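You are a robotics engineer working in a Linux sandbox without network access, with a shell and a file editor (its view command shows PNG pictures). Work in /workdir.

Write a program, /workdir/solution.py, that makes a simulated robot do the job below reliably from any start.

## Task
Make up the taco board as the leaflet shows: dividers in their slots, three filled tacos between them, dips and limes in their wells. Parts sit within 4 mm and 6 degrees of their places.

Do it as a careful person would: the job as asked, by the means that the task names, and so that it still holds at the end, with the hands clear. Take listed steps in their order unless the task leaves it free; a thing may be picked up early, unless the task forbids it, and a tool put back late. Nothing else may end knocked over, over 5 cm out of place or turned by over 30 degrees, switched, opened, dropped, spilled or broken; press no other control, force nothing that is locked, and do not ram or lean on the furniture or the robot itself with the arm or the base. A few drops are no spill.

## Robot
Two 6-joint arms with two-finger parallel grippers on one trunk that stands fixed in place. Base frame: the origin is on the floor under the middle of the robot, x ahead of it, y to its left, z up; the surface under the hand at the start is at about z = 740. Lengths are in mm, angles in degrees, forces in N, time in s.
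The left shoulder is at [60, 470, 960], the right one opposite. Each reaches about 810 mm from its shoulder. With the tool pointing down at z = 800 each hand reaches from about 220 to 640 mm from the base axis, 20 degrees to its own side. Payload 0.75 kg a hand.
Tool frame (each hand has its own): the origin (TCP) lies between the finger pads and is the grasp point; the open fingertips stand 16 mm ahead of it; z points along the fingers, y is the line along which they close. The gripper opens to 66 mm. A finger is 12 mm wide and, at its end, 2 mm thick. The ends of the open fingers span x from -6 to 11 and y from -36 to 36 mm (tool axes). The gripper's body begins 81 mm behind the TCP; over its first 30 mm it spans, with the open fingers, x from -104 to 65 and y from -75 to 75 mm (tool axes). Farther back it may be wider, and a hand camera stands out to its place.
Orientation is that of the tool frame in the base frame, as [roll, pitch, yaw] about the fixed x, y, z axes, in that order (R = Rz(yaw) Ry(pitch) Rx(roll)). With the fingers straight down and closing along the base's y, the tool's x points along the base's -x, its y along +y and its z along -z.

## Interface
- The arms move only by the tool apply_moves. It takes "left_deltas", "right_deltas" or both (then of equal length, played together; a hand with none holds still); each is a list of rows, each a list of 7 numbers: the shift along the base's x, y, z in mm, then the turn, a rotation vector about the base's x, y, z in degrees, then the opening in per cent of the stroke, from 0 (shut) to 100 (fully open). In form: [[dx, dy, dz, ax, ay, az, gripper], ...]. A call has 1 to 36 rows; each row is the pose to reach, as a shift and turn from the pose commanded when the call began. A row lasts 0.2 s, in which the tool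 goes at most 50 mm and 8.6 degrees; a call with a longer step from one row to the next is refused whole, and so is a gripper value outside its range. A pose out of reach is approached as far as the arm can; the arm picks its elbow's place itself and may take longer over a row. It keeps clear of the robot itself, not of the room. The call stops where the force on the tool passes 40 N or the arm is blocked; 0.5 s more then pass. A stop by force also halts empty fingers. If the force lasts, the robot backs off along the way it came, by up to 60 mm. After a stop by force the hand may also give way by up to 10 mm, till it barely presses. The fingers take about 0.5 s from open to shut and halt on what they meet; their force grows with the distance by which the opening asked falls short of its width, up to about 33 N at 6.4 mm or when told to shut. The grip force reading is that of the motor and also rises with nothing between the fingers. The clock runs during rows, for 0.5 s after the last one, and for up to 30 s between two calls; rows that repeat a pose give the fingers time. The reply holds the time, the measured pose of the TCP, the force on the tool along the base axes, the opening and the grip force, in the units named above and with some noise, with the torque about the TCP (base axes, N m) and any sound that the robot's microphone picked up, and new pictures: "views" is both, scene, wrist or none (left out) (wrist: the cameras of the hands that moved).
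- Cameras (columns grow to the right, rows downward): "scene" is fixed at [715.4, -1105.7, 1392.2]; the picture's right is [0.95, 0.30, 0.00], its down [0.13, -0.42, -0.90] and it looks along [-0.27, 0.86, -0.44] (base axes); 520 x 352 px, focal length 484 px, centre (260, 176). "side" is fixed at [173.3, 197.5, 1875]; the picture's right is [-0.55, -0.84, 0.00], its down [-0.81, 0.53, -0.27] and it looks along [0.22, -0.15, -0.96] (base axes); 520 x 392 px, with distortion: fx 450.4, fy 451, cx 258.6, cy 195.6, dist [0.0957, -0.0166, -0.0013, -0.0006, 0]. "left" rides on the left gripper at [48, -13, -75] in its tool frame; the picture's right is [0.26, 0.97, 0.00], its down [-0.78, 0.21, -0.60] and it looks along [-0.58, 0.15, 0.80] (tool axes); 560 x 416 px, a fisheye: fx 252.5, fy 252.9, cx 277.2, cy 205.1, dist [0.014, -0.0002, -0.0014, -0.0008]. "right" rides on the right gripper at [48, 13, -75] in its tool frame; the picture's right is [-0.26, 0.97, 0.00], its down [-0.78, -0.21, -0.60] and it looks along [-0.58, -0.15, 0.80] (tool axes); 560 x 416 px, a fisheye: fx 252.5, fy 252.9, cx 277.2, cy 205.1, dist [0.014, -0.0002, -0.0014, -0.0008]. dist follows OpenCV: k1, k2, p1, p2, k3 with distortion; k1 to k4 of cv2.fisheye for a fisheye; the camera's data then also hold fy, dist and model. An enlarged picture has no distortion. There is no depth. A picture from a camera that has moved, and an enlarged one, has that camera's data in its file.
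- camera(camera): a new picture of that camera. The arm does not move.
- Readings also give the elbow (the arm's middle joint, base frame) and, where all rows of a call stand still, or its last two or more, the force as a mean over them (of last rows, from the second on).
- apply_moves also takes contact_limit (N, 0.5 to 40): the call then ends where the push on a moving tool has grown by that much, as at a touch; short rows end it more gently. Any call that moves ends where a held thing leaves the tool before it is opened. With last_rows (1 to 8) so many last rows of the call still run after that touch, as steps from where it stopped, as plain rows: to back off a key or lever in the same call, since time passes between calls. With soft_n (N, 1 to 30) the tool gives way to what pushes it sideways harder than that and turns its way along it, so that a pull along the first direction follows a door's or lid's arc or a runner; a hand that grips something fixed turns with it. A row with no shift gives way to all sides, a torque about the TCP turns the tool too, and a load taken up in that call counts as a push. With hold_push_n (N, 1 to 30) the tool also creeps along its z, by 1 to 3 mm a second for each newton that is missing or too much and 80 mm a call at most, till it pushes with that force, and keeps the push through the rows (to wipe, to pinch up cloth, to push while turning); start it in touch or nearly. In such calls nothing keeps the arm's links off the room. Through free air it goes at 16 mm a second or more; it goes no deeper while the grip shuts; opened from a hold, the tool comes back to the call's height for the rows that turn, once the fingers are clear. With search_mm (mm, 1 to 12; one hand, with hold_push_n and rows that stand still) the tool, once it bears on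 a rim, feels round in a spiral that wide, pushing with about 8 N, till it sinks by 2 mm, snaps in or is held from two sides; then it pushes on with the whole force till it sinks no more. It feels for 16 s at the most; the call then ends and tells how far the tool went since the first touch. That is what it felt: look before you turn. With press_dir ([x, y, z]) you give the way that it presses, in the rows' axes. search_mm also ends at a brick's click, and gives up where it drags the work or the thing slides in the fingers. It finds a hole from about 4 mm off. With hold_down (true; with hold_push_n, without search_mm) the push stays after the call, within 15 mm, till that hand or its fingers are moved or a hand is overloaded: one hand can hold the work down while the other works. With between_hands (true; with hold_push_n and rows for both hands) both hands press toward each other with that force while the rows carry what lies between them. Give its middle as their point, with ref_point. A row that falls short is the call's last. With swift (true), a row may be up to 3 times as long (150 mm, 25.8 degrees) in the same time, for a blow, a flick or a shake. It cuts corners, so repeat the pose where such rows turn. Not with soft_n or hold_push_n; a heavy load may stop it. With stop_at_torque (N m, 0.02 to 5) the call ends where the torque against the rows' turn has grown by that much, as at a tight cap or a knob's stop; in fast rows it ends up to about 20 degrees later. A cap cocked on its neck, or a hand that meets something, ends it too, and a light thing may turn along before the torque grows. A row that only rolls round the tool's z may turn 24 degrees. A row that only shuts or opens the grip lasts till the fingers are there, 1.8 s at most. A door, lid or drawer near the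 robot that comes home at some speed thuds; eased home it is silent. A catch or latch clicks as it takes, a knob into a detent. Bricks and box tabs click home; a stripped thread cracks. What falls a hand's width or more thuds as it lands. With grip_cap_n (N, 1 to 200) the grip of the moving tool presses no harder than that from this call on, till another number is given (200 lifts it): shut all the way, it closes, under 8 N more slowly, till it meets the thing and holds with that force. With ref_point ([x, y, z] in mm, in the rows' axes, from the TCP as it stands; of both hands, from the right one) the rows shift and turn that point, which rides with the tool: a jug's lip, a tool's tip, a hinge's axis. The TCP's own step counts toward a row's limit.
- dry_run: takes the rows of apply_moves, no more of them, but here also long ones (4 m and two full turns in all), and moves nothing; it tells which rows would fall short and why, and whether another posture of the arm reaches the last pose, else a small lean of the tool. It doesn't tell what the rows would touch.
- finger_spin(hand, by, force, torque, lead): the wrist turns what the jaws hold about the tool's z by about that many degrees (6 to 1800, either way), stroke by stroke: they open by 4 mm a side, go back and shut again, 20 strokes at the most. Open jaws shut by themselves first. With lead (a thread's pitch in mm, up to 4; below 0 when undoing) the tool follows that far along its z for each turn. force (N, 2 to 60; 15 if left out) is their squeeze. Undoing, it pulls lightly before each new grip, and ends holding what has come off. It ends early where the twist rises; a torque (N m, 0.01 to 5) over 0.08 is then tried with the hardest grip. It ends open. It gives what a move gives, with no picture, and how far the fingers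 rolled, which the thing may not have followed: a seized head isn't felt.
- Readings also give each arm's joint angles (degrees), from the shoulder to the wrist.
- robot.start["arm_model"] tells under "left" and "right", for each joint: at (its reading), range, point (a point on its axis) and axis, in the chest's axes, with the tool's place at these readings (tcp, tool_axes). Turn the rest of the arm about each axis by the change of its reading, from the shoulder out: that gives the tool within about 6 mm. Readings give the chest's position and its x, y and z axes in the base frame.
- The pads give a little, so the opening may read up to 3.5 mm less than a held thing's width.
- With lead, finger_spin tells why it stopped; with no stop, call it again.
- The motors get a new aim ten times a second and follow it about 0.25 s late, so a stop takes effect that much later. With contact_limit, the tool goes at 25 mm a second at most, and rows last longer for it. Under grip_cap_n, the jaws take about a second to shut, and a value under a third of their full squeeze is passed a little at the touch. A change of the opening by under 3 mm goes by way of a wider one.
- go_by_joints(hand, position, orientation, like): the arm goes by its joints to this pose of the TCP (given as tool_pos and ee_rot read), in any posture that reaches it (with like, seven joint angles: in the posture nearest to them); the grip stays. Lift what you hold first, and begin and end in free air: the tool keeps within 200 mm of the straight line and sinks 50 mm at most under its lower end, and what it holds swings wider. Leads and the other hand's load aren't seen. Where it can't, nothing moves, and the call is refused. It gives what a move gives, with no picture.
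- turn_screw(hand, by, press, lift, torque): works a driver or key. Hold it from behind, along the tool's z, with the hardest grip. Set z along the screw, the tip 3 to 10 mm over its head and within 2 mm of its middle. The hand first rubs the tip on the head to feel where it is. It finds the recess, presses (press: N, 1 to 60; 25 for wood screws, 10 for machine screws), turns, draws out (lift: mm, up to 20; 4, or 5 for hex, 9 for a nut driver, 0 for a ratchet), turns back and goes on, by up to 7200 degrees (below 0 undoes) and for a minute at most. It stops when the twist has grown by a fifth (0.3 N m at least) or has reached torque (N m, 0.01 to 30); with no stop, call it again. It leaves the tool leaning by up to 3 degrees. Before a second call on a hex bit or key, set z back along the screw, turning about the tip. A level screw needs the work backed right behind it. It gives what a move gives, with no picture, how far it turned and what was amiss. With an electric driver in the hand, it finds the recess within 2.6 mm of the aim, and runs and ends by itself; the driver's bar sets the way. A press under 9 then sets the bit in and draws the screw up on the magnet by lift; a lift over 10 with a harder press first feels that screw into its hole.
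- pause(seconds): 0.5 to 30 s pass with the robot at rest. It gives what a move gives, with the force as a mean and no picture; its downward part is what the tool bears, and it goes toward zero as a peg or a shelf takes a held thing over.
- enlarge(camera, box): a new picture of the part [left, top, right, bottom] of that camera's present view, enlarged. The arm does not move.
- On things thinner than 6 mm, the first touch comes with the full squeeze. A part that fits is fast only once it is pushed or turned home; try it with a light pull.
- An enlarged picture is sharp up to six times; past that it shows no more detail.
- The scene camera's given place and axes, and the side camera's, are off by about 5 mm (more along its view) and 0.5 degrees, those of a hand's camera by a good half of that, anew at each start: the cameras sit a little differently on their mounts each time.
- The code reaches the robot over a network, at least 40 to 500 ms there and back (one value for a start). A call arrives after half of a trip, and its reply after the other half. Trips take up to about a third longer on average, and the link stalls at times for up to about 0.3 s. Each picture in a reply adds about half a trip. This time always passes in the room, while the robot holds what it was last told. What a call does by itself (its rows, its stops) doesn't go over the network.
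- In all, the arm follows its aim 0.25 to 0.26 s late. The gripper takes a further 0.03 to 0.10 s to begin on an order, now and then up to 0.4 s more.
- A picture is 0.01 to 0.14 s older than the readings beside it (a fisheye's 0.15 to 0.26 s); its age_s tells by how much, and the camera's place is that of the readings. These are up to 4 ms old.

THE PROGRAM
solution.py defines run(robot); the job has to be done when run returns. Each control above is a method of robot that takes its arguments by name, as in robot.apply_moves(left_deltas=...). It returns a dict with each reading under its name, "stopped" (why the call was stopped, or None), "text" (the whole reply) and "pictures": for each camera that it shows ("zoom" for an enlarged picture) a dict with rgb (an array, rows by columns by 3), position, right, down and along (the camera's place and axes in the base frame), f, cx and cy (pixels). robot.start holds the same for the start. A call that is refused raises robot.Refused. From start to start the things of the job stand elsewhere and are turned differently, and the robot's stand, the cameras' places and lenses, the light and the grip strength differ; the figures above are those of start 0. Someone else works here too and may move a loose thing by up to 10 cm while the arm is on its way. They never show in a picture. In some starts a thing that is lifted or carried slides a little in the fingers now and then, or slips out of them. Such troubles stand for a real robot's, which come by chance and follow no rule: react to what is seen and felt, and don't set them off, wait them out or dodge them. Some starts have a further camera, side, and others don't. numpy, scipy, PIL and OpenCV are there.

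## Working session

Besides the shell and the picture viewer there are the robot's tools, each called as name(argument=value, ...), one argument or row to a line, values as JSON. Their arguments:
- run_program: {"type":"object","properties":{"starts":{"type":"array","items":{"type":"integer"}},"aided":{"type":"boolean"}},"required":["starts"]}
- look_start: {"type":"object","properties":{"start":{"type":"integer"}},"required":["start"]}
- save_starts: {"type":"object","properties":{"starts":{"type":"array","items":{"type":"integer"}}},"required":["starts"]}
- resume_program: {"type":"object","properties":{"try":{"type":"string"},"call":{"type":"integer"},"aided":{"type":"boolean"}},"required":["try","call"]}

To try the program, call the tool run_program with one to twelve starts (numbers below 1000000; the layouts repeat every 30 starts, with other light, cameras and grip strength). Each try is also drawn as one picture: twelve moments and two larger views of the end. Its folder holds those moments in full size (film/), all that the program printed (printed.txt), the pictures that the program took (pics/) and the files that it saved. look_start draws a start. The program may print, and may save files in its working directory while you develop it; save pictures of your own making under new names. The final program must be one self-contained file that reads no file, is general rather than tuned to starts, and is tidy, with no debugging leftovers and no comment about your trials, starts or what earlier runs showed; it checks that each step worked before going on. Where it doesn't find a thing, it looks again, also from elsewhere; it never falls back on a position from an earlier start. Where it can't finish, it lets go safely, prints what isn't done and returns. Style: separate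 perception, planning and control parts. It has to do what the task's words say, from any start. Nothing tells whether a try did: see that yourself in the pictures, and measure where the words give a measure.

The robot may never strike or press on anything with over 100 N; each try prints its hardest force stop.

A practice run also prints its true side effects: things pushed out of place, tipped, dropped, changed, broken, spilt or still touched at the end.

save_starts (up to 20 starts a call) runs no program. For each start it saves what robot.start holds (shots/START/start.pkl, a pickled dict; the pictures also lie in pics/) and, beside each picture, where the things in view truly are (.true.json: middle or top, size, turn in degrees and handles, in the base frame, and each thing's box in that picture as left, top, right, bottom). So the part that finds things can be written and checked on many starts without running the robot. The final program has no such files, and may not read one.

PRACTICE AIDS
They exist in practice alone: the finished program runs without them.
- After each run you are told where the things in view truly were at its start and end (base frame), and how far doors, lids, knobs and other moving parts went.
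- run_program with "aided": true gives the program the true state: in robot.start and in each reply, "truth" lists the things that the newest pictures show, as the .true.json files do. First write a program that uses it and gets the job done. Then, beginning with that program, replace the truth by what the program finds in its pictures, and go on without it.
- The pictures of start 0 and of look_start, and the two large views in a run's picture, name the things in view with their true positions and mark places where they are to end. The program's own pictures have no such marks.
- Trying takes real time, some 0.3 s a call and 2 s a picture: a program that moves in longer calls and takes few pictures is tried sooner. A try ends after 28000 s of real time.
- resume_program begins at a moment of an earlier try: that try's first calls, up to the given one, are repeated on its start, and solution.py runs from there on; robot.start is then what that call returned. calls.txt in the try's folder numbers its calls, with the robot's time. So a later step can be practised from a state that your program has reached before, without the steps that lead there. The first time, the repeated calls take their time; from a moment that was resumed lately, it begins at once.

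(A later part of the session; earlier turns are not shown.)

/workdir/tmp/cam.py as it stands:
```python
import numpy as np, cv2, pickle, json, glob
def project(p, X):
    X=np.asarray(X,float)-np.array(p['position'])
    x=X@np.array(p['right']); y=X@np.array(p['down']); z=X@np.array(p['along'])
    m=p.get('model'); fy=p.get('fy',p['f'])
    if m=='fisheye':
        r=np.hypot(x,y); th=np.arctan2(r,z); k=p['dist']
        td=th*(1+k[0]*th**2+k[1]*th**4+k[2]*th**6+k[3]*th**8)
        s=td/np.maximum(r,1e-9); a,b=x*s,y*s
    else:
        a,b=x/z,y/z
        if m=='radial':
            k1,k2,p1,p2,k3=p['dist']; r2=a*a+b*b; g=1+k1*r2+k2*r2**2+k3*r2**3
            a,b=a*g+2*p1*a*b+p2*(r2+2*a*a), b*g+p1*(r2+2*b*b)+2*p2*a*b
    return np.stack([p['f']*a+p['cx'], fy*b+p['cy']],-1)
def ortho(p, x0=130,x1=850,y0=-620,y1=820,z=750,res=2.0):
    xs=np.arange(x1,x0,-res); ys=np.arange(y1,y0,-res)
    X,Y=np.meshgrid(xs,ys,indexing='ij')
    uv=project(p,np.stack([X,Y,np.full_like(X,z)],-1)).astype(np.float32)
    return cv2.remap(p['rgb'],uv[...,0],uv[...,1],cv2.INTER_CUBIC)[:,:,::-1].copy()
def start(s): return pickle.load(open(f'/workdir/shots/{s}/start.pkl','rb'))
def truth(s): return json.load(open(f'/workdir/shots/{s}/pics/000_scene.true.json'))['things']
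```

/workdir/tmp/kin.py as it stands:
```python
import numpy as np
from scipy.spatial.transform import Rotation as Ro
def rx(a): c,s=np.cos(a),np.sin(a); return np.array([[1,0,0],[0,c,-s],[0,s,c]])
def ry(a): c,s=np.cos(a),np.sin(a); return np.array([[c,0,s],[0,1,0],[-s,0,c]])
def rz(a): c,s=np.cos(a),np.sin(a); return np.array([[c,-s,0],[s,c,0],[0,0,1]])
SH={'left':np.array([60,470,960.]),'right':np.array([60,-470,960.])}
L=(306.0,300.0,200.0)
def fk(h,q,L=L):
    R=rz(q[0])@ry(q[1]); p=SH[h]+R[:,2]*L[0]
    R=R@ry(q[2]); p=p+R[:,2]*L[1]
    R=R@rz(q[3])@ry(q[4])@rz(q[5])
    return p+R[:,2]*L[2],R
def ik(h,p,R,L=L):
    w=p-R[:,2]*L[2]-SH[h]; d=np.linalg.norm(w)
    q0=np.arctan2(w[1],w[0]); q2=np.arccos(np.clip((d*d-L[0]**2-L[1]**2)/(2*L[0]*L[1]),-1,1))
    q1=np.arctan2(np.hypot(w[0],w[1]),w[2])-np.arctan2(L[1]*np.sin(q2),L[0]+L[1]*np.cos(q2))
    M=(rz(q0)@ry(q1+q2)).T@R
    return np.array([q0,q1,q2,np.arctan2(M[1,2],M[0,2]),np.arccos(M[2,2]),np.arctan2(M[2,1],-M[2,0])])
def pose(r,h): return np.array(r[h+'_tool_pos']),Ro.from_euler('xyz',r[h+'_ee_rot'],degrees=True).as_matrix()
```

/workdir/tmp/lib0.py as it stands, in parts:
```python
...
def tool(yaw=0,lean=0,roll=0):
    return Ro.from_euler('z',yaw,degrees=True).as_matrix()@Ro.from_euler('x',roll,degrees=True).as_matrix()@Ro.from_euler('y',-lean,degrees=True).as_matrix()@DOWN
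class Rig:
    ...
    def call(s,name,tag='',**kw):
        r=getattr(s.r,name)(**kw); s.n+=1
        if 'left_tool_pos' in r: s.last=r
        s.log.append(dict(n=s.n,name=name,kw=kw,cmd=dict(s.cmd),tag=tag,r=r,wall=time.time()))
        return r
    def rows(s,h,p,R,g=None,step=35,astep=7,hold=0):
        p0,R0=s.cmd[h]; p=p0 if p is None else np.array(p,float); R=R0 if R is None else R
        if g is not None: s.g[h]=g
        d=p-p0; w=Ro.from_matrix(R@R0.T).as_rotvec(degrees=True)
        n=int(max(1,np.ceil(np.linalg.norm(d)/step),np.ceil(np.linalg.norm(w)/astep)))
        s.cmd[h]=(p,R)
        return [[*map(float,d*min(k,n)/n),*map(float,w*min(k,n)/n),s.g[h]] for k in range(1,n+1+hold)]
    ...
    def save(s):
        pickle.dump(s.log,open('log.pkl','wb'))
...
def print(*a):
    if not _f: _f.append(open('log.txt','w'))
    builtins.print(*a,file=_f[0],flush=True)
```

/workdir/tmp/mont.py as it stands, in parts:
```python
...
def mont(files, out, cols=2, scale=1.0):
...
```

View /workdir/tmp/a.png

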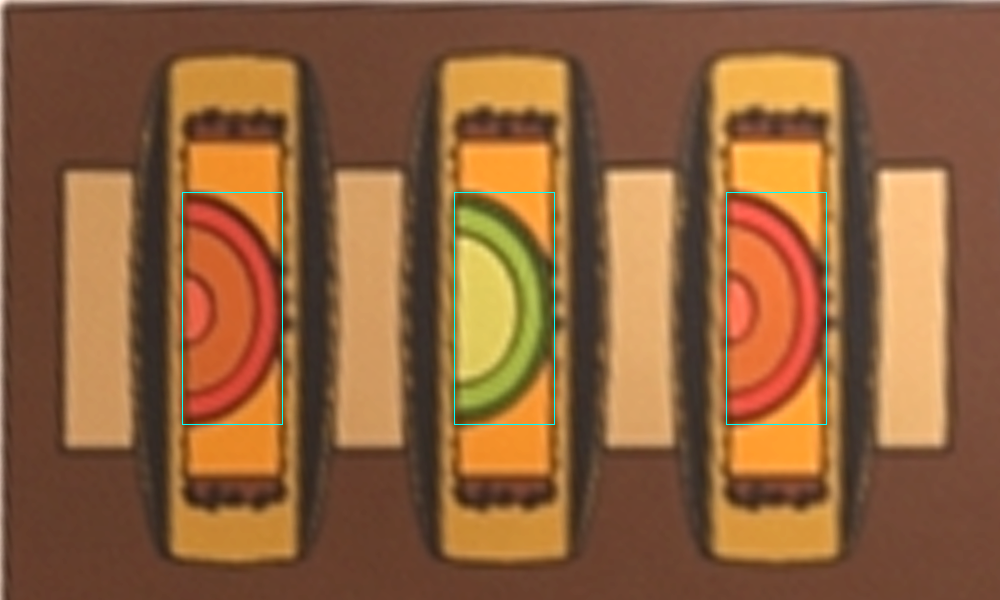

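View /workdir/tmp/b.png

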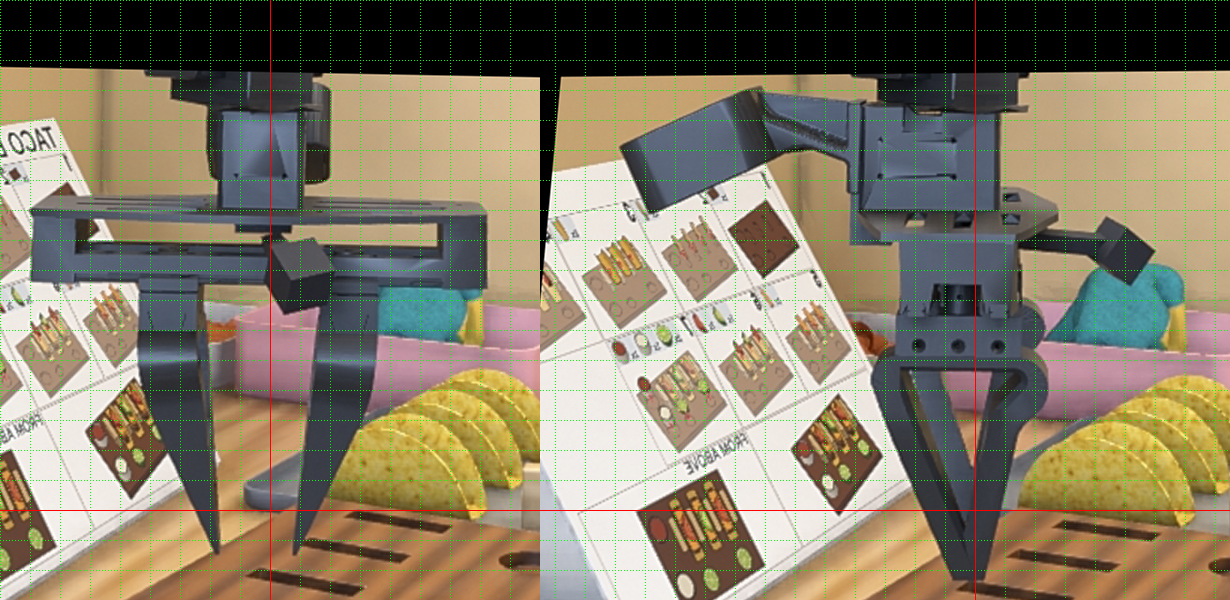

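```bash
cd /workdir && cat > tmp/bfit.py <<'E'
import sys,pickle; sys.path.insert(0,'/workdir/tmp')
from cam import *
from kin import *
from scipy.optimize import least_squares
np.set_printoptions(precision=2,suppress=True,linewidth=200)
def loop(P,step=4):
    pts=[];tan=[]
    for a,b in zip(P,np.roll(P,-1,0)):
        n=max(1,int(np.linalg.norm(b-a)/step))
        for t in (np.arange(n)+.5)/n: pts.append(a+t*(b-a)); tan.append((b-a)/np.linalg.norm(b-a))
    return np.array(pts),np.array(tan)
def rect(x,y,a,b): return np.array([[x-a,y-b,24],[x+a,y-b,24],[x+a,y+b,24],[x-a,y+b,24.]])
def circ(x,y,r): t=np.arange(48)*np.pi/24; return np.stack([x+r*np.cos(t),y+r*np.sin(t),24+0*t],1)
holes=[rect(33,y,35.8,9.8) for y in(136,68,0,-68)]+[circ(-74,102,21.85),circ(-74,-34,21.85),circ(60,-120,27.85),circ(-58,-120,27.85)]
loops=[loop(rect(0,0,110,160),6)]+[loop(h[::-1]) for h in holes]
PT=np.vstack([l[0] for l in loops]); TN=np.vstack([l[1] for l in loops]); OUT=np.arange(len(PT))<len(loops[0][0])
def moved(p,v):
    R=Ro.from_rotvec(v[3:],degrees=True); q=dict(p); q['position']=p['position']+v[:3]
    for k in('right','down','along'): q[k]=R.apply(p[k])
    return q
def fit(p,b):
    Rb=rz(np.radians(b['yaw']+90)); tb=np.r_[b['centre'][:2],740]
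    W=lambda X:X@Rb.T+tb
    im=np.log(cv2.GaussianBlur(p['rgb'].astype('f4'),(0,0),0.7)+15)
    dark=cv2.dilate(cv2.morphologyEx(((p['rgb'].max(2)<75)&(p['rgb'][...,0].astype(int)-p['rgb'][...,2]<18)).astype('u1'),cv2.MORPH_OPEN,np.ones((5,5))),np.ones((7,7))).astype('f4')
    hue=im[...,0]-1.45*im[...,1]+.45*im[...,2]; lum=im.mean(2)
    # coarse
    best=(-1e9,)
    T=np.zeros((130,180),'f4'); H=T.copy()
    cv2.rectangle(T,(10,10),(169,119),1,-1); T=T-cv2.GaussianBlur(T,(0,0),5)
    for h in holes: cv2.fillPoly(H,[np.round(np.stack([h[:,1]/2+90,h[:,0]/2+65],1)).astype('i4')],-1)
    H=H-cv2.GaussianBlur(H,(0,0),5)
    for a in range(-8,9,2):
        X,Y=np.meshgrid(np.arange(-170,170,2.),np.arange(-220,220,2.),indexing='ij')
        uv=project(p,W(np.stack([X,Y,24+0*X],-1)@rz(np.radians(a)).T)).astype('f4')
        g=lambda i,bv=0:cv2.remap(i,uv[...,0],uv[...,1],1,borderValue=bv)
        ok=1-g(dark,1); hp=lambda i:(g(i)-cv2.GaussianBlur(g(i)*ok,(0,0),6)/(cv2.GaussianBlur(ok,(0,0),6)+1e-3))*ok
        s=cv2.matchTemplate(np.clip(hp(hue),-.1,.1)*3,T,cv2.TM_CCORR)+cv2.matchTemplate(np.clip(hp(lum),-.3,.3),H,cv2.TM_CCORR)
        i,j=np.unravel_index(s.argmax(),s.shape)
        if s.max()>best[0]: best=(s.max(),a,np.array([(i-20)*2,(j-20)*2,0.]))
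    _,a,d=best; Ra=rz(np.radians(-a)); c=W(d@Ra)
    v=np.r_[Ra@(p['position']-c)+tb-p['position'],0,0,-a]
    P=W(PT); P2=W(PT+TN)
    for rng in (12,10,8,6,4,3,2,2):
        q=moved(p,v); uv=project(q,P); t=project(q,P2)-uv; t/=np.linalg.norm(t,axis=1)[:,None]; n=np.stack([-t[:,1],t[:,0]],1)
        s=np.arange(-rng-1,rng+1.1,.5); S=(uv[:,None]+s[None,:,None]*n[:,None]).astype('f4')
        g=lambda i,bv=0:np.mean([cv2.remap(i,(S[...,0]+k*t[:,:1]).astype('f4'),(S[...,1]+k*t[:,1:]).astype('f4'),cv2.INTER_CUBIC,borderValue=bv) for k in(-1.5,0,1.5)],0)
        ok=g(dark,1).max(1)<.1
        side=np.einsum('ij,ij->i',np.cross(TN,[0,0,1])@Rb.T,q['position']-P)>0
        ok&=~(OUT&side)
        G=np.where(OUT[:,None],-np.gradient(g(hue),axis=1)*3,-np.gradient(g(lum),axis=1))
        k=G[:,1:-1].argmax(1)+1; i=np.arange(len(k)); a,b_,c=G[i,k-1],G[i,k],G[i,k+1]
        off=s[k]+.25*np.clip((a-c)/(a-2*b_+c-1e-9),-1,1); ok&=b_>.012
        tg=uv+off[:,None]*n
        o=least_squares(lambda v:np.r_[((project(moved(p,v),P[ok])-tg[ok])*n[ok]).sum(1),v[:3]/20,v[3:]/5],v,loss='cauchy',f_scale=rng/5); v=o.x
    vis=p['rgb'][:,:,::-1].copy()
    for u in project(moved(p,v),P[ok]): cv2.circle(vis,tuple(np.round(u).astype(int)),0,(0,255,0),-1)
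    return v,np.median(abs(o.fun)),ok.sum(),vis,np.sqrt(np.diag(np.linalg.inv(o.jac.T@o.jac)))*.5
if __name__=='__main__':
    from mont import mont
    ims=[];D={}
    for run in sys.argv[1:]:
        L=pickle.load(open(run+'/log.pkl','rb')); b=L[0]['r']['truth'][0]
        for l in L:
            for h,p in l['r'].get('pictures',{}).items():
                if h not in('left','right'): continue
                v,m,n,vis,sd=fit(p,b); ims.append(vis); t,R=pose(l['r'],h)
                dt=Ro.from_rotvec(v[3:],degrees=True).apply(t-p['position'])+p['position']+v[:3]-t
                D.setdefault((run,h),[]).append(dict(v=v,t=t,R=R,pos=p['position'],m=m,n=n,sd=sd,F=l['r'][h+'_contact_force'],T=l['r'][h+'_wrist_torque'],cmd=l['cmd'][h]))
                print(run[-2:],l['n'],h[0],'dTCP',dt.round(1),'rot',v[3:],'toolrot',R.T@v[3:],'%.2f'%m,n, sd.max().round(1))
    pickle.dump(D,open('/workdir/tmp/cal.pkl','wb'))
    mont(ims[:12],'/workdir/tmp/a.png',3,.9)
E
python3 tmp/bfit.py runs/005_start0 runs/005_start3 runs/005_start8 runs/005_start10 | head -60
```

```text
t0 0 r dTCP [-8.   0.8  9.4] rot [ 1.68 -0.32 -5.62] toolrot [-1.73 -0.28  5.61] 0.28 344 1.1
t0 0 l dTCP [ 1.9 -0.7  1.5] rot [ 0.95 -0.29 -0.41] toolrot [-0.95 -0.29  0.4 ] 0.23 427 0.6
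t0 2 l dTCP [ 0.9 -1.1  1.5] rot [ 0.69 -0.13 -0.39] toolrot [-0.51 -0.13  0.6 ] 0.19 334 0.9
t0 3 l dTCP [ 2.8 -1.2  1.9] rot [ 0.97 -0.22 -0.48] toolrot [-0.97 -0.22  0.49] 0.23 356 0.5
t0 4 l dTCP [ 1.2 -1.3  1.5] rot [ 0.96 -0.34 -0.58] toolrot [-0.95 -0.33  0.59] 0.21 266 0.4
t0 5 l dTCP [ 0.1 -1.6  0.9] rot [ 0.51 -0.5  -0.67] toolrot [-0.1  -0.5   0.84] 0.24 279 0.3
t0 6 l dTCP [2.1 0.3 0.7] rot [ 0.9  -0.42 -0.69] toolrot [-0.91 -0.43  0.67] 0.25 279 0.3
t0 7 l dTCP [ 0.  -0.8  1.1] rot [ 0.92 -0.31 -0.44] toolrot [-0.74  0.66  0.4 ] 0.29 364 0.5
t0 8 l dTCP [ 3.  -0.   0.9] rot [ 1.01 -0.01 -0.6 ] toolrot [-0.49 -0.88  0.61] 0.21 255 0.5
t0 9 l dTCP [1.6 0.  3. ] rot [ 0.89  0.16 -0.38] toolrot [-0.52  0.75  0.36] 0.32 314 1.0
t0 10 l dTCP [-1.8 -2.   2. ] rot [ 1.15 -0.09 -0.25] toolrot [-0.09  1.15  0.22] 0.60 384 0.9
t0 63 l dTCP [ 2.2 -0.9  0.8] rot [ 0.87  0.01 -0.62] toolrot [-0.87  0.01  0.62] 0.27 268 0.4
t0 64 l dTCP [ 2.1 -0.7  1.1] rot [ 0.87  0.02 -0.62] toolrot [-0.87  0.02  0.62] 0.27 279 0.3
t0 65 l dTCP [ 2.  -0.9  1.1] rot [ 0.91 -0.1  -0.63] toolrot [-0.91 -0.1   0.63] 0.25 295 0.4
t0 67 r dTCP [-8.1 -1.5  6.3] rot [ 3.06  0.87 -5.  ] toolrot [-1.2  -0.83  5.74] 0.24 444 0.7
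t0 68 r dTCP [-6.1  1.5  7.4] rot [ 1.61  0.36 -5.42] toolrot [-1.59  0.35  5.43] 0.30 396 0.5
t0 69 r dTCP [-9.6 -0.3  2.4] rot [ 3.73  0.56 -4.59] toolrot [-0.97  0.58  5.84] 0.35 302 0.3
t0 70 r dTCP [-5.8  2.7  6.8] rot [ 1.67  0.12 -5.74] toolrot [-1.7   0.28  5.73] 0.33 276 0.3
t0 71 r dTCP [-3.6 -0.3  6.6] rot [ 1.68 -0.06 -5.57] toolrot [-0.8  -1.56  5.55] 0.32 392 0.5
t0 72 r dTCP [-0.7 -0.7  8.3] rot [ 1.49 -0.35 -5.9 ] toolrot [ 0.27 -1.79  5.82] 0.45 449 0.7
t3 0 r dTCP [ 8.7  3.7 -3.4] rot [-3.66 -2.16  0.29] toolrot [ 3.66 -2.16 -0.24] 0.20 345 1.2
t3 0 l dTCP [-6.8 -5.1  1.3] rot [-2.76  2.17 -0.34] toolrot [2.76 2.16 0.37] 0.18 444 1.1
t3 2 l dTCP [-3.9 -2.8  0.3] rot [-2.9   2.18  0.57] toolrot [ 2.53  2.17 -1.56] 0.18 351 0.9
t3 3 l dTCP [-1.3 -6.3  1.8] rot [-3.06  1.06  1.65] toolrot [ 3.04  1.05 -1.69] 0.27 387 0.5
t3 4 l dTCP [-1.1 -5.9  1.3] rot [-2.99  0.47  2.17] toolrot [ 2.98  0.45 -2.19] 0.24 270 0.4
t3 5 l dTCP [-2.3 -0.5 -2.4] rot [-2.36  1.88  2.36] toolrot [ 0.88  1.86 -3.22] 0.22 289 0.3
t3 6 l dTCP [-1.5 -6.7  0.4] rot [-2.87  1.45  2.04] toolrot [ 2.91  1.49 -1.95] 0.26 306 0.3
t3 7 l dTCP [-3.1 -6.4  0.9] rot [-3.25  0.75  2.16] toolrot [ 2.33 -2.51 -2.02] 0.32 374 0.6
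t3 8 l dTCP [ 0.2 -3.7  0.5] rot [-3.4   1.73  1.74] toolrot [ 0.18  3.8  -1.74] 0.19 257 0.5
t3 9 l dTCP [-3.8 -8.6  1.2] rot [-3.06  0.45  2.55] toolrot [ 2.54 -1.88 -2.47] 0.34 305 1.0
t3 10 l dTCP [-4.6 -3.  -1.1] rot [-3.65 -0.6   2.6 ] toolrot [-0.61 -3.72 -2.49] 0.49 371 0.8
t3 63 l dTCP [-0.5 -6.1  0.4] rot [-2.93  0.96  2.24] toolrot [ 2.94  0.96 -2.24] 0.30 290 0.4
t3 64 l dTCP [-0.6 -5.9  0.4] rot [-2.99  0.92  2.29] toolrot [ 3.    0.91 -2.28] 0.29 297 0.3
t3 65 l dTCP [-0.8 -6.   0.5] rot [-2.94  0.82  2.28] toolrot [ 2.94  0.81 -2.28] 0.27 320 0.4
t3 67 r dTCP [ 5.8  4.9 -3.8] rot [-2.87 -2.31  0.47] toolrot [ 3.27 -0.56 -1.68] 0.22 418 0.7
t3 68 r dTCP [ 8.4  2.9 -5.3] rot [-3.53 -2.32  0.83] toolrot [ 3.54 -2.3  -0.85] 0.22 332 0.4
t3 69 r dTCP [ 8.4  5.1 -1.9] rot [-2.67 -2.79  0.66] toolrot [ 2.02 -2.77 -1.89] 0.25 279 0.2
t3 70 r dTCP [ 9.1  2.3 -6.8] rot [-3.07 -2.86  1.35] toolrot [ 3.09 -2.89 -1.27] 0.29 251 0.3
t3 71 r dTCP [ 1.8  1.5 -6.3] rot [-3.01 -2.6   0.82] toolrot [ 3.76  1.31 -0.78] 0.26 351 0.5
t3 72 r dTCP [ 1.9 -1.2 -3. ] rot [-3.06 -1.4   1.49] toolrot [ 1.44  3.13 -1.31] 0.40 470 0.6
t8 0 r dTCP [1.1 1.  2. ] rot [-1.17  0.43  0.13] toolrot [ 1.17  0.43 -0.12] 0.25 351 1.3
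t8 0 l dTCP [-1.7  5.4 -0.2] rot [-0.89 -0.43 -1.3 ] toolrot [ 0.88 -0.45  1.3 ] 0.21 378 1.2
t8 2 l dTCP [-1.1  4.3  0.7] rot [-0.4  -0.09 -1.36] toolrot [ 0.83 -0.1   1.15] 0.17 336 0.8
t8 3 l dTCP [0.8 1.1 1.4] rot [-0.28 -0.36 -1.01] toolrot [ 0.27 -0.37  1.01] 0.31 312 0.5
t8 4 l dTCP [0.1 1.8 0.9] rot [-0.51 -0.63 -0.97] toolrot [ 0.52 -0.62  0.98] 0.21 230 0.5
t8 5 l dTCP [-0.3  2.6  0.1] rot [ 0.11 -0.35 -0.86] toolrot [ 0.33 -0.35  0.8 ] 0.19 263 0.3
t8 6 l dTCP [ 0.5  2.1 -0. ] rot [-0.42 -0.44 -0.96] toolrot [ 0.41 -0.45  0.96] 0.30 286 0.3
t8 7 l dTCP [1.4 0.9 1.1] rot [-0.87 -0.1  -0.79] toolrot [ 0.33 -0.78  0.82] 0.34 345 0.7
t8 8 l dTCP [-0.1  1.8  1.2] rot [-0.31  0.42 -1.11] toolrot [-0.19  0.48  1.11] 0.20 237 0.5
t8 9 l dTCP [-0.   0.8  1.5] rot [-0.63 -0.31 -0.54] toolrot [ 0.22 -0.65  0.56] 0.34 327 0.9
t8 10 l dTCP [1.  0.7 1.5] rot [-1.04  0.17 -0.7 ] toolrot [ 0.18 -1.02  0.73] 0.36 330 1.0
t8 63 l dTCP [0.8 1.9 0.5] rot [-0.54 -0.2  -0.98] toolrot [ 0.54 -0.2   0.98] 0.24 274 0.3
t8 64 l dTCP [0.8 1.7 0.4] rot [-0.53 -0.23 -0.97] toolrot [ 0.53 -0.23  0.98] 0.28 275 0.4
t8 65 l dTCP [0.9 1.9 0.5] rot [-0.57 -0.15 -0.96] toolrot [ 0.57 -0.14  0.96] 0.27 301 0.4
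t8 67 r dTCP [ 1.2 -0.1 -1. ] rot [-0.98  0.06  0.17] toolrot [ 0.72  0.54 -0.43] 0.25 438 0.8
t8 68 r dTCP [ 2.1 -0.1 -0.3] rot [-1.14  0.26  0.35] toolrot [ 1.13  0.26 -0.36] 0.30 367 0.5
t8 69 r dTCP [ 3.2 -1.1 -1. ] rot [-1.02 -0.17 -0.16] toolrot [ 0.96 -0.17 -0.37] 0.32 313 0.2
t8 70 r dTCP [ 2.5 -0.9 -1.4] rot [-0.79 -0.07  0.47] toolrot [ 0.8  -0.07 -0.46] 0.30 276 0.3
t8 71 r dTCP [ 0.7  0.7 -0.8] rot [-1.    0.19  0.18] toolrot [ 0.33  0.96 -0.17] 0.35 385 0.6
t8 72 r dTCP [ 0.9 -0.2  0.6] rot [-0.89  0.78  0.39] toolrot [-0.78  0.91 -0.35] 0.39 487 0.6
```

```bash
cd /workdir && python3 tmp/bfit.py runs/005_start0 runs/005_start3 runs/005_start8 runs/005_start10 >/dev/null; cat > tmp/t6.py <<'E'
import sys,pickle; sys.path.insert(0,'/workdir/tmp')
from kin import *
from scipy.optimize import least_squares
np.set_printoptions(precision=2,suppress=True,linewidth=200)
D=pickle.load(open('tmp/cal.pkl','rb')); LL=(305.9,300,199.7)
for (run,h),ds in D.items():
    def res(x,raw=False):
        out=[]
        for d in ds:
            q=ik(h,d['t'],d['R'],LL); t,R=fk(h,q+np.radians(x[:6]),LL)
            c=t+R@(d['R'].T@(d['pos']-d['t'])+x[6:9]); Rc=R@Ro.from_rotvec(x[9:12],degrees=True).as_matrix()
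            c=c+np.r_[x[12:14],0]
            Rt=Ro.from_rotvec(d['v'][3:],degrees=True).as_matrix()@d['R']; ct=d['pos']+d['v'][:3]
            a=Rt.T@(np.r_[d['t'][:2],764]-ct)
            e=np.r_[ct+Rt@a-(c+Rc@a),Ro.from_matrix(Rt@Rc.T).as_rotvec(degrees=True)]
            out.append(e if raw else e/[.5,.5,.5,.15,.15,.1])
        if raw: return np.array(out)
        return np.r_[np.ravel(out),x[:6]/3,x[6:9]/3,x[9:12]/.3,x[12:]/1.5]
    o=least_squares(res,np.zeros(14),loss='soft_l1'); print(run,h,o.x)
    if run[-1] in '03' :
      for d,e in zip(ds,res(o.x,True)): print('    ',e,np.degrees(ik(h,d['t'],d['R'],LL)).round())
    else: print('   rms',res(o.x,True).std(0))
E
python3 tmp/t6.py
```

```text
runs/005_start0 right [-0.88  0.26 -0.42  1.31 -1.09  4.5   3.4  -1.67 -7.35  0.13 -0.06  0.04 -9.28  1.88]
     [-1.14 -0.57  1.62  0.08  0.01 -0.02] [34. 23. 74. -0. 83. 34.]
     [-0.19  0.18 -0.14  0.05 -0.18  0.04] [53. 43. 47. -8. 72. 25.]
     [-0.17  0.15  0.32 -0.05  0.13  0.03] [51. 62. 29. -0. 89. 50.]
     [ 0.16 -0.64 -0.95 -0.05 -0.02  0.04] [ 60.  68.  32. -28.  67.  68.]
     [ 0.91  0.2  -0.27  0.11 -0.17  0.01] [58. 59. 47. -1. 76. 58.]
     [-0.09  0.69 -0.42 -0.03 -0.22 -0.04] [51. 63. 31.  1. 86. -9.]
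     [ 0.13  0.    1.19 -0.08  0.   -0.08] [ 38.  46.  60.   1.  76. -52.]
runs/005_start0 left [-0.49  0.13  0.21  0.83  0.09 -0.25 -1.02 -1.49 -3.33 -0.04  0.01  0.01  3.21  0.81]
     [-0.54  0.13  0.35  0.02 -0.02 -0.03] [-45.  38.  61.  -0.  82. -45.]
     [-1.27 -0.07 -0.14 -0.13  0.21 -0.14] [-49.  39.  52.  15.  76. -51.]
     [ 0.92 -0.11  0.76  0.04 -0.06 -0.02] [-39.  43.  61.   0.  75. -39.]
     [-0.1  -0.18  0.38  0.05 -0.3   0.  ] [-33.  47.  66.  -0.  66. -33.]
     [ 0.6   0.23 -0.92 -0.22 -0.22 -0.06] [-49.  47.  71.  32.  46. -68.]
     [ 0.45  0.77 -0.43  0.03 -0.14 -0.1 ] [-49.  47.  67.   0.  67. -49.]
     [ 0.03  0.15 -0.12  0.01 -0.2   0.14] [-35.  43.  70.  -1.  69.  26.]
     [-0.01 -0.39 -0.32  0.12  0.12 -0.09] [ -39.   45.   63.    1.   72. -100.]
     [0.   0.38 1.39 0.02 0.17 0.3 ] [-31.  16. 105.  -1.  60.  15.]
     [-1.11 -0.45  0.71  0.26 -0.26  0.3 ] [-16.  36.  74.  -1.  71.  75.]
     [ 0.13 -0.12 -0.37 -0.03  0.09 -0.  ] [-36.  42.  74.  -0.  64. -36.]
     [ 0.08  0.02 -0.16 -0.03  0.09  0.  ] [-36.  42.  74.  -0.  64. -35.]
     [ 0.15 -0.03 -0.1   0.01 -0.03 -0.01] [-36.  42.  74.  -0.  64. -35.]
runs/005_start3 right [ 0.79  1.24 -0.97 -3.4   1.18  0.42 -1.72  5.39 -0.38  0.25 -0.3  -0.02  3.75  0.67]
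     [-2.13 -0.1   0.08 -0.18 -0.05 -0.01] [52. 26. 63.  0. 92. 52.]
     [-0.85  0.5   0.05  0.08  0.13  0.22] [57. 39. 53. -9. 70. 29.]
     [ 0.1   0.24  0.64 -0.17 -0.06  0.1 ] [55. 56. 41. -0. 83. 54.]
     [ 1.44 -0.37 -0.7  -0.01  0.06  0.09] [ 64.  64.  40. -29.  65.  73.]
     [ 0.91 -0.36 -1.06 -0.04 -0.34 -0.05] [62. 55. 53. -0. 73. 62.]
     [-0.33  0.23 -0.02 -0.01 -0.33 -0.08] [54. 57. 42.  1. 81. -6.]
     [ 0.47 -0.02  1.63 -0.02 -0.04 -0.06] [ 42.  41.  69.   1.  73. -48.]
runs/005_start3 left [ 1.29  0.13 -0.53 -3.66 -0.81  0.83 -1.03 -2.92  1.23 -0.27 -0.04  0.03 -6.42  1.09]
     [-0.04  0.5   0.31 -0.17 -0.28  0.  ] [-61.  31.  47.   0. 103. -61.]
     [-1.13  0.84  1.16 -0.23  0.11 -0.06] [-52.  32.  62.  16.  73. -55.]
     [ 0.85  0.17  0.73  0.09 -0.18  0.  ] [-41.  36.  73.  -0.  70. -41.]
     [-0.3  -0.46  0.44  0.07 -0.25 -0.04] [-35.  41.  78.  -1.  60. -35.]
     [-0.77 -0.26 -0.2  -0.1  -0.01  0.09] [-52.  42.  81.  35.  43. -75.]
     [ 0.98 -0.21 -0.15 -0.15 -0.26 -0.13] [-52.  42.  76.   0.  63. -52.]
     [ 0.63 -0.26 -0.02  0.    0.08  0.02] [-37.  36.  81.  -1.  65.  24.]
     [-0.27 -0.26 -0.13 -0.22  0.25 -0.14] [ -41.   38.   75.    1.   67. -102.]
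     [-0.16 -0.2  -0.01  0.03  0.09  0.12] [-33.  10. 112.  -1.  59.  12.]
     [-0.94  0.75 -2.11 -0.07  0.01  0.63] [-16.  29.  85.  -1.  67.  74.]
     [ 0.25 -0.   -0.43  0.06  0.09 -0.03] [-38.  36.  84.  -1.  60. -37.]
     [ 0.19  0.1  -0.4  -0.    0.05  0.01] [-38.  36.  84.  -1.  60. -38.]
     [ 0.18  0.05 -0.33  0.05 -0.05  0.  ] [-38.  36.  84.  -1.  60. -38.]
runs/005_start8 right [-0.07  0.74 -0.9  -0.48  1.19 -0.22 -0.57  0.33 -0.99 -0.1  -0.09 -0.01 -0.06  0.61]
   rms [0.51 0.39 0.62 0.14 0.12 0.08]
runs/005_start8 left [ 0.15 -0.06  0.05 -0.54 -0.22  1.28  0.23  0.87 -0.15 -0.03 -0.45  0.01 -0.01  1.74]
   rms [0.57 0.47 0.55 0.19 0.21 0.13]
runs/005_start10 right [-0.    0.48 -0.73 -0.91 -0.84  0.76  1.77  1.41 -5.64 -0.15 -0.1  -0.   -7.99  1.54]
     [-3.12 -0.53  3.23 -0.33  0.29 -0.13] [50. 16. 67. -0. 97. 50.]
     [-0.39 -1.56  0.1  -0.02 -0.08  0.11] [57. 37. 56. -9. 69. 29.]
     [-0.11  1.05 -0.02  0.01 -0.44  0.26] [54. 55. 43. -0. 83. 54.]
     [ 0.22 -0.36 -1.81  0.16  0.02  0.11] [ 63.  62.  44. -30.  63.  74.]
     [ 2.43  0.35 -1.47  0.27 -0.78  0.01] [62. 54. 56. -0. 72. 62.]
     [ 0.31  0.99 -0.18  0.17 -0.73 -0.19] [54. 55. 45.  1. 80. -6.]
     [-0.23  0.07  2.21 -0.08  0.04 -0.12] [ 41.  40.  71.   1.  72. -49.]
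runs/005_start10 left [ 0.12 -0.13  0.11 -2.45 -2.26  1.64 -3.93  1.36  2.11  0.15 -0.41  0.01 -3.24  4.54]
     [-0.24  0.4  -0.15 -0.04 -0.27  0.07] [-53.  35.  56.   0.  90. -53.]
     [-1.51  0.82 -0.06 -0.08  0.06  0.01] [-53.  35.  59.  16.  74. -55.]
     [ 0.59  0.63  1.13  0.04 -0.15  0.07] [-42.  37.  71.  -0.  71. -42.]
     [-0.31 -0.37  0.27 -0.06 -0.2  -0.03] [-36.  42.  76.  -0.  61. -36.]
     [-0.21 -0.32 -0.23 -0.06 -0.14  0.06] [-53.  43.  78.  34.  45. -74.]
     [ 0.99 -0.34 -0.35 -0.14 -0.33 -0.14] [-52.  43.  74.   0.  64. -52.]
     [ 0.11 -0.19  0.22  0.18 -0.11  0.12] [-38.  37.  79.  -1.  66.  23.]
     [ 0.13 -0.06  0.31 -0.36  0.32  0.01] [ -42.   39.   73.    1.   67. -102.]
     [-0.67 -0.03  2.01  0.36 -0.04  0.19] [-34.  11. 111.  -1.  59.  12.]
     [-0.06 -0.14 -3.65 -0.12  0.26 -0.18] [-17.  30.  84.  -1.  68.  73.]
     [ 0.18  0.12 -0.33 -0.05  0.02 -0.08] [-38.  36.  82.  -0.  61. -38.]
     [ 0.15  0.07 -0.27 -0.05  0.05 -0.08] [-38.  37.  82.  -0.  61. -38.]
     [ 0.08  0.1  -0.32 -0.11  0.13 -0.03] [-38.  37.  82.  -0.  61. -38.]
```

```bash
cd /workdir && cat > tmp/t6.py <<'E'
import sys,pickle; sys.path.insert(0,'/workdir/tmp')
from kin import *
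from scipy.optimize import least_squares
np.set_printoptions(precision=2,suppress=True,linewidth=200)
D=pickle.load(open('tmp/cal.pkl','rb')); LL=np.array((305.9,300,199.7))
names=dict(q=(6,3),m=(3,4),mr=(3,.3),b=(3,10),L=(2,2),fl=(3,1),tilt=(2,.3),bl=(6,.3))
for use in(['q','m','mr','b'],['q','m','mr','b','fl'],['q','m','mr','b','fl','L'],['q','m','mr','b','fl','bl'],['q','m','mr','b','fl','tilt']):
  allr=[]; print(use)
  for (run,h),ds in D.items():
    def un(x):
        P={};i=0
        for k,(n,s) in names.items():
            if k in use: P[k]=x[i:i+n]*s; i+=n
            else: P[k]=np.zeros(n)
        return P
    def res(x,raw=False):
        out=[];P=un(x)
        for d in ds:
            q=ik(h,d['t'],d['R'],LL); qc=ik(h,*d['cmd'],LL)
            s1,s2=np.sin(q[1]),np.sin(q[1]+q[2])
            dq=P['q']+np.array([0,P['fl'][0]*(s1+.6*s2),P['fl'][1]*s2,0,P['fl'][2]*(d['R'][:2,2]@[np.cos(q[0]),np.sin(q[0])]),0])+P['bl']*np.tanh(np.degrees(q-qc)*2)
            t,R=fk(h,q+np.radians(dq),LL+np.r_[P['L'],0])
            T=Ro.from_rotvec(np.r_[P['tilt'],0],degrees=True).as_matrix(); t=SH[h]+T@(t-SH[h]); R=T@R
            c=t+R@(d['R'].T@(d['pos']-d['t'])+P['m']); Rc=R@Ro.from_rotvec(P['mr'],degrees=True).as_matrix()
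            c=c+P['b']
            Rt=Ro.from_rotvec(d['v'][3:],degrees=True).as_matrix()@d['R']; ct=d['pos']+d['v'][:3]
            a=Rt.T@(np.r_[430,90,764]-ct)
            e=np.r_[ct+Rt@a-(c+Rc@a),Ro.from_matrix(Rt@Rc.T).as_rotvec(degrees=True)]
            out.append(e if raw else e/[.3,.3,.3,.15,.15,.1])
        if raw: return np.array(out)
        return np.r_[np.ravel(out),x]
    o=least_squares(res,np.zeros(sum(names[k][0] for k in use)),loss='soft_l1'); allr.append(res(o.x,True))
    if len(use)==5: print(run[-2:],h[0],*[f'{k} {v.round(1)}' for k,v in un(o.x).items() if k in use])
  print('   rms',np.vstack(allr).std(0))
E
python3 tmp/t6.py
```

```text
['q', 'm', 'mr', 'b']
   rms [0.55 0.33 0.58 0.16 0.22 0.14]
['q', 'm', 'mr', 'b', 'fl']
t0 r q [-1.1 -0.5 -0.9  1.3 -1.2  4.3] m [ 3.7 -2.2 -7.2] mr [ 0.1 -0.   0. ] b [-10.3   4.    0. ] fl [0.4 0.7 0.1]
t0 l q [-0.8 -1.2  1.   0.9  0.2 -0.6] m [-1.  -1.2 -2.8] mr [0.  0.1 0. ] b [ 6.4  1.7 -2.1] fl [ 0.7 -0.4  0.2]
t3 r q [ 0.9  0.4 -0.5 -3.1  1.1  0.5] m [-1.   6.   1.3] mr [ 0.4 -0.4 -0. ] b [7.8 0.8 0.3] fl [ 0.2  0.3 -0.2]
t3 l q [ 1.2  0.2 -0.4 -3.5 -0.5  0.7] m [-1.3 -2.2 -1.3] mr [-0.2  0.1  0. ] b [-7.5  1.4 -4.4] fl [-0.  -0.7  0.4]
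t8 r q [-0.2  0.2 -0.7 -0.4  1.1 -0.3] m [-0.3  0.1 -1. ] mr [-0.1 -0.1 -0. ] b [ 0.7  2.3 -1. ] fl [ 0.1  0.3 -0.1]
t8 l q [ 0.1 -1.6  1.  -0.6  0.1  1.2] m [ 0.6  0.9 -2.2] mr [-0.  -0.4  0. ] b [ 2.6  0.9 -6.9] fl [ 0.6 -0.5 -0.1]
10 r q [-0.2 -1.4  0.1 -0.8 -0.7  0.5] m [ 3.2  0.9 -7.2] mr [-0.1 -0.2  0. ] b [-6.   5.7 -6.5] fl [0.6 0.1 0.1]
10 l q [ 0.2 -1.1  0.2 -2.3 -1.9  1.7] m [-4.4  1.6 -1.8] mr [ 0.2 -0.2  0. ] b [-3.3  2.7 -7.8] fl [ 0.3  0.  -0. ]
   rms [0.49 0.34 0.42 0.16 0.24 0.14]
['q', 'm', 'mr', 'b', 'fl', 'L']
   rms [0.56 0.23 0.41 0.15 0.23 0.14]
['q', 'm', 'mr', 'b', 'fl', 'bl']
   rms [0.38 0.25 0.4  0.15 0.21 0.12]
['q', 'm', 'mr', 'b', 'fl', 'tilt']
   rms [0.41 0.35 0.41 0.14 0.23 0.14]
```

```bash
cd /workdir && cat >> tmp/kin.py <<'E'
def jac(h,q):
    p,R=fk(h,q); J=np.zeros((6,6))
    for i in range(6):
        d=np.zeros(6); d[i]=1e-5; p2,R2=fk(h,q+d); J[:3,i]=(p2-p)/1e-5/1000; J[3:,i]=Ro.from_matrix(R2@R.T).as_rotvec()/1e-5
    return J
E
sed -i 's/L=(306.0,300.0,200.0)/L=(305.9,300.0,199.7)/' tmp/kin.py; cat > tmp/t7.py <<'E'
import sys,pickle; sys.path.insert(0,'tmp')
from kin import *
np.set_printoptions(precision=2,suppress=True,linewidth=200)
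for run in('0','3'):
  Lg=pickle.load(open(f'runs/005_start{run}/log.pkl','rb')); A=[];B=[];X=[];Js=[]
  for l in Lg[1:]:
    if l['name']!='apply_moves': continue
    h='left' if 'left_deltas' in l['kw'] else 'right'; r=l['r']
    if h!='left': continue
    q=ik(h,*pose(r,h)); qc=ik(h,*l['cmd'][h]); J=jac(h,q)
    tau=J.T@np.r_[r[h+'_contact_force'],r[h+'_wrist_torque']]
    A.append(q-qc);B.append(tau);X.append(J@(q-qc));Js.append(J)
    if run=='0' and (l['n']<13 or l['n'] in(17,18,19,20,25,31,35,39,45,53)): print(l['n'],np.degrees(q-qc),tau)
  A=np.array(A);B=np.array(B)
  K=np.linalg.lstsq(np.c_[A,np.ones(len(A))],B,rcond=None)[0].T; print(K, (np.c_[A,np.ones(len(A))]@K.T-B).std(0))
  M=np.vstack([np.c_[np.diag(a),J.T*x,np.eye(6)] for a,x,J in zip(A,X,Js)]); k=np.linalg.lstsq(M,B.ravel(),rcond=None)[0]; print(k,(M@k-B.ravel()).reshape(-1,6).std(0))
E
python3 tmp/t7.py
```

```text
2 [-0.05 -0.47  0.11 -0.18  0.32  0.18] [ 0.36  1.4   3.44 -0.34  2.55 -0.01]
3 [ 0.02 -1.06 -0.02  0.1   0.   -0.  ] [-0.35 -1.65 -1.26 -0.1  -0.13  0.01]
4 [ 0.05 -1.46  0.76 -0.16 -0.35  0.12] [-0.64 -2.46 -1.81 -0.2  -0.2  -0.02]
5 [ 0.39 -1.22  1.22 -0.02 -0.58  0.27] [ 0.08 -1.09 -0.65  0.1   0.1  -0.03]
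6 [ 0.    0.6   1.61  0.08 -1.22 -0.13] [-0.19  1.47 -0.28  0.02 -1.    0.06]
7 [ 0.31  1.81 -0.59 -1.2   1.09  0.94] [-0.65  0.57 -1.85 -0.19 -1.81  0.02]
8 [-0.34 -0.47 -0.11  1.04  0.75 -0.76] [ 0.03  1.    3.4  -0.1   2.11 -0.04]
9 [ 0.47  0.49 -0.72 -1.47  1.29  1.3 ] [-0.13  0.23 -2.61 -0.11 -1.91 -0.01]
10 [ 0.2   0.06 -0.92 -1.35  2.06  0.47] [-0.03  0.48  2.55 -0.1   1.5  -0.03]
11 [ 0.2  -1.28  1.1  -0.33 -0.27  0.64] [-0.01  0.7   3.08  0.09  2.01  0.04]
12 [ 0.1  -1.19  1.02 -0.42 -0.33  0.48] [-0.23  0.82  2.98 -0.02  1.77  0.02]
17 [-0.02 -1.3   1.33 -0.45 -0.68  0.26] [-0.26  0.64  2.92 -0.13  1.77 -0.02]
18 [ 0.08 -1.04  0.86 -0.45 -0.46  0.36] [ 0.31  0.1   1.52  0.07  0.99 -0.02]
19 [ 0.18 -0.83  0.52 -0.45 -0.34  0.47] [ 0.24 -1.58 -1.75  0.01 -0.62 -0.04]
20 [ 0.24 -0.57  0.55 -0.42 -0.12  0.51] [ 0.24 -1.43 -1.98  0.07 -0.71  0.01]
25 [ 0.29  0.45  0.3  -0.42 -0.03  0.58] [ 0.55 -0.81 -2.98  0.18 -1.68  0.02]
31 [-0.02  1.24 -0.07 -0.45  0.13  0.28] [-0.24 -0.04 -2.96 -0.14 -1.98 -0.03]
35 [ 0.22  0.46  0.9  -0.36 -0.37  0.48] [0.1  1.7  1.76 0.   0.4  0.01]
39 [ 0.37 -0.2   1.09 -0.41 -0.54  0.65] [ 0.01  1.67  2.37 -0.01  0.92 -0.01]
45 [ 0.29  0.47  0.97 -0.37 -0.45  0.54] [-0.09  1.56  1.99 -0.03  0.67  0.  ]
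53 [ 0.25 -0.56  0.42 -0.43 -0.01  0.53] [ 0.11 -1.11 -1.88  0.01 -0.75  0.01]
[[  63.61    0.44   -8.86   20.24   -5.48   -1.49    0.08]
 [-126.8    51.43  166.38    2.26  121.46   32.96   -0.93]
 [-277.37  -16.47  357.65   20.73  309.46   56.5    -2.47]
 [  27.36    0.48   -2.23    6.86   -3.86    1.23   -0.04]
 [-143.66  -36.5   177.5    25.57  169.48   29.57   -1.22]
 [  -0.52    0.3     1.03    1.3     0.44    2.84   -0.03]] [0.23 0.73 1.36 0.09 0.64 0.02]
[-126.51   79.68   27.51   29.84   24.44    8.26 2307.44 1011.11  -68.1   -43.07  -65.53  -15.37    1.03    0.28   -1.65    0.11   -0.69   -0.05] [0.64 1.02 1.64 0.22 0.84 0.05]
[[ 45.41   0.1    2.72  23.    -1.14   5.67  -0.11]
 [ 19.63  43.21 119.62  -0.17  74.39  -0.22  -1.69]
 [ 12.08 -36.49 257.82   3.4  201.04 -12.68  -4.73]
 [  5.18  -1.91  -2.17  10.81  -1.87  12.19  -0.03]
 [-11.89 -44.46 123.01  14.04 108.01   2.9   -2.38]
 [  1.53  -0.2   -1.11   4.47  -0.87   3.47   0.01]] [0.25 0.64 1.4  0.09 0.59 0.03]
[-140.51   81.34   17.83   55.3    26.43    2.92 2101.63 1670.7   -37.85  -56.55  -76.62   -2.92    0.84    0.57   -3.28   -0.03   -1.39   -0.05] [0.53 0.94 1.57 0.25 0.7  0.04]
```

```bash
cd /workdir && cat tmp/lib0.py - > solution.py <<'E'
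def run(robot):
    g=Rig(robot); rs=np.random.RandomState(1)
    def both(pl,Rl,pr,Rr,tag,**k):
        a=g.rows('left',pl,Rl,**k); b=g.rows('right',pr,Rr,**k); n=max(len(a),len(b))
        a+=[a[-1]]*(n-len(a)); b+=[b[-1]]*(n-len(b))
        g.call('apply_moves',tag,left_deltas=a,right_deltas=b)
    try:
        for pl,ol,pr,orr in [([450,200,880],(0,0),[450,-200,880],(0,0)),([520,80,870],(0,35),[330,-330,880],(30,0)),([380,450,900],(-30,0),[480,0,880],(0,30)),([520,380,900],(0,20),[330,-50,870],(90,20))]:
            both(pl,tool(*ol),pr,tool(*orr),'big'); d=np.zeros(3); w=np.zeros(3)
            for k in range(50):
                s=rs.choice([1.5,3,6,20]); d=np.clip(d+rs.randn(3)*s,-25,25)
                if rs.rand()<.4: w=np.clip(w+rs.randn(3)*1.5,-5,5)
                W=Ro.from_rotvec(w,degrees=True).as_matrix()
                both(pl+d,W@tool(*ol),pr+d,W@tool(*orr),'rnd',step=rs.choice([5,5,12]),astep=2)
                if k%16==0: g.call('pause','pause',seconds=3)
    finally: g.save()
E
```

```text
(no output)
```

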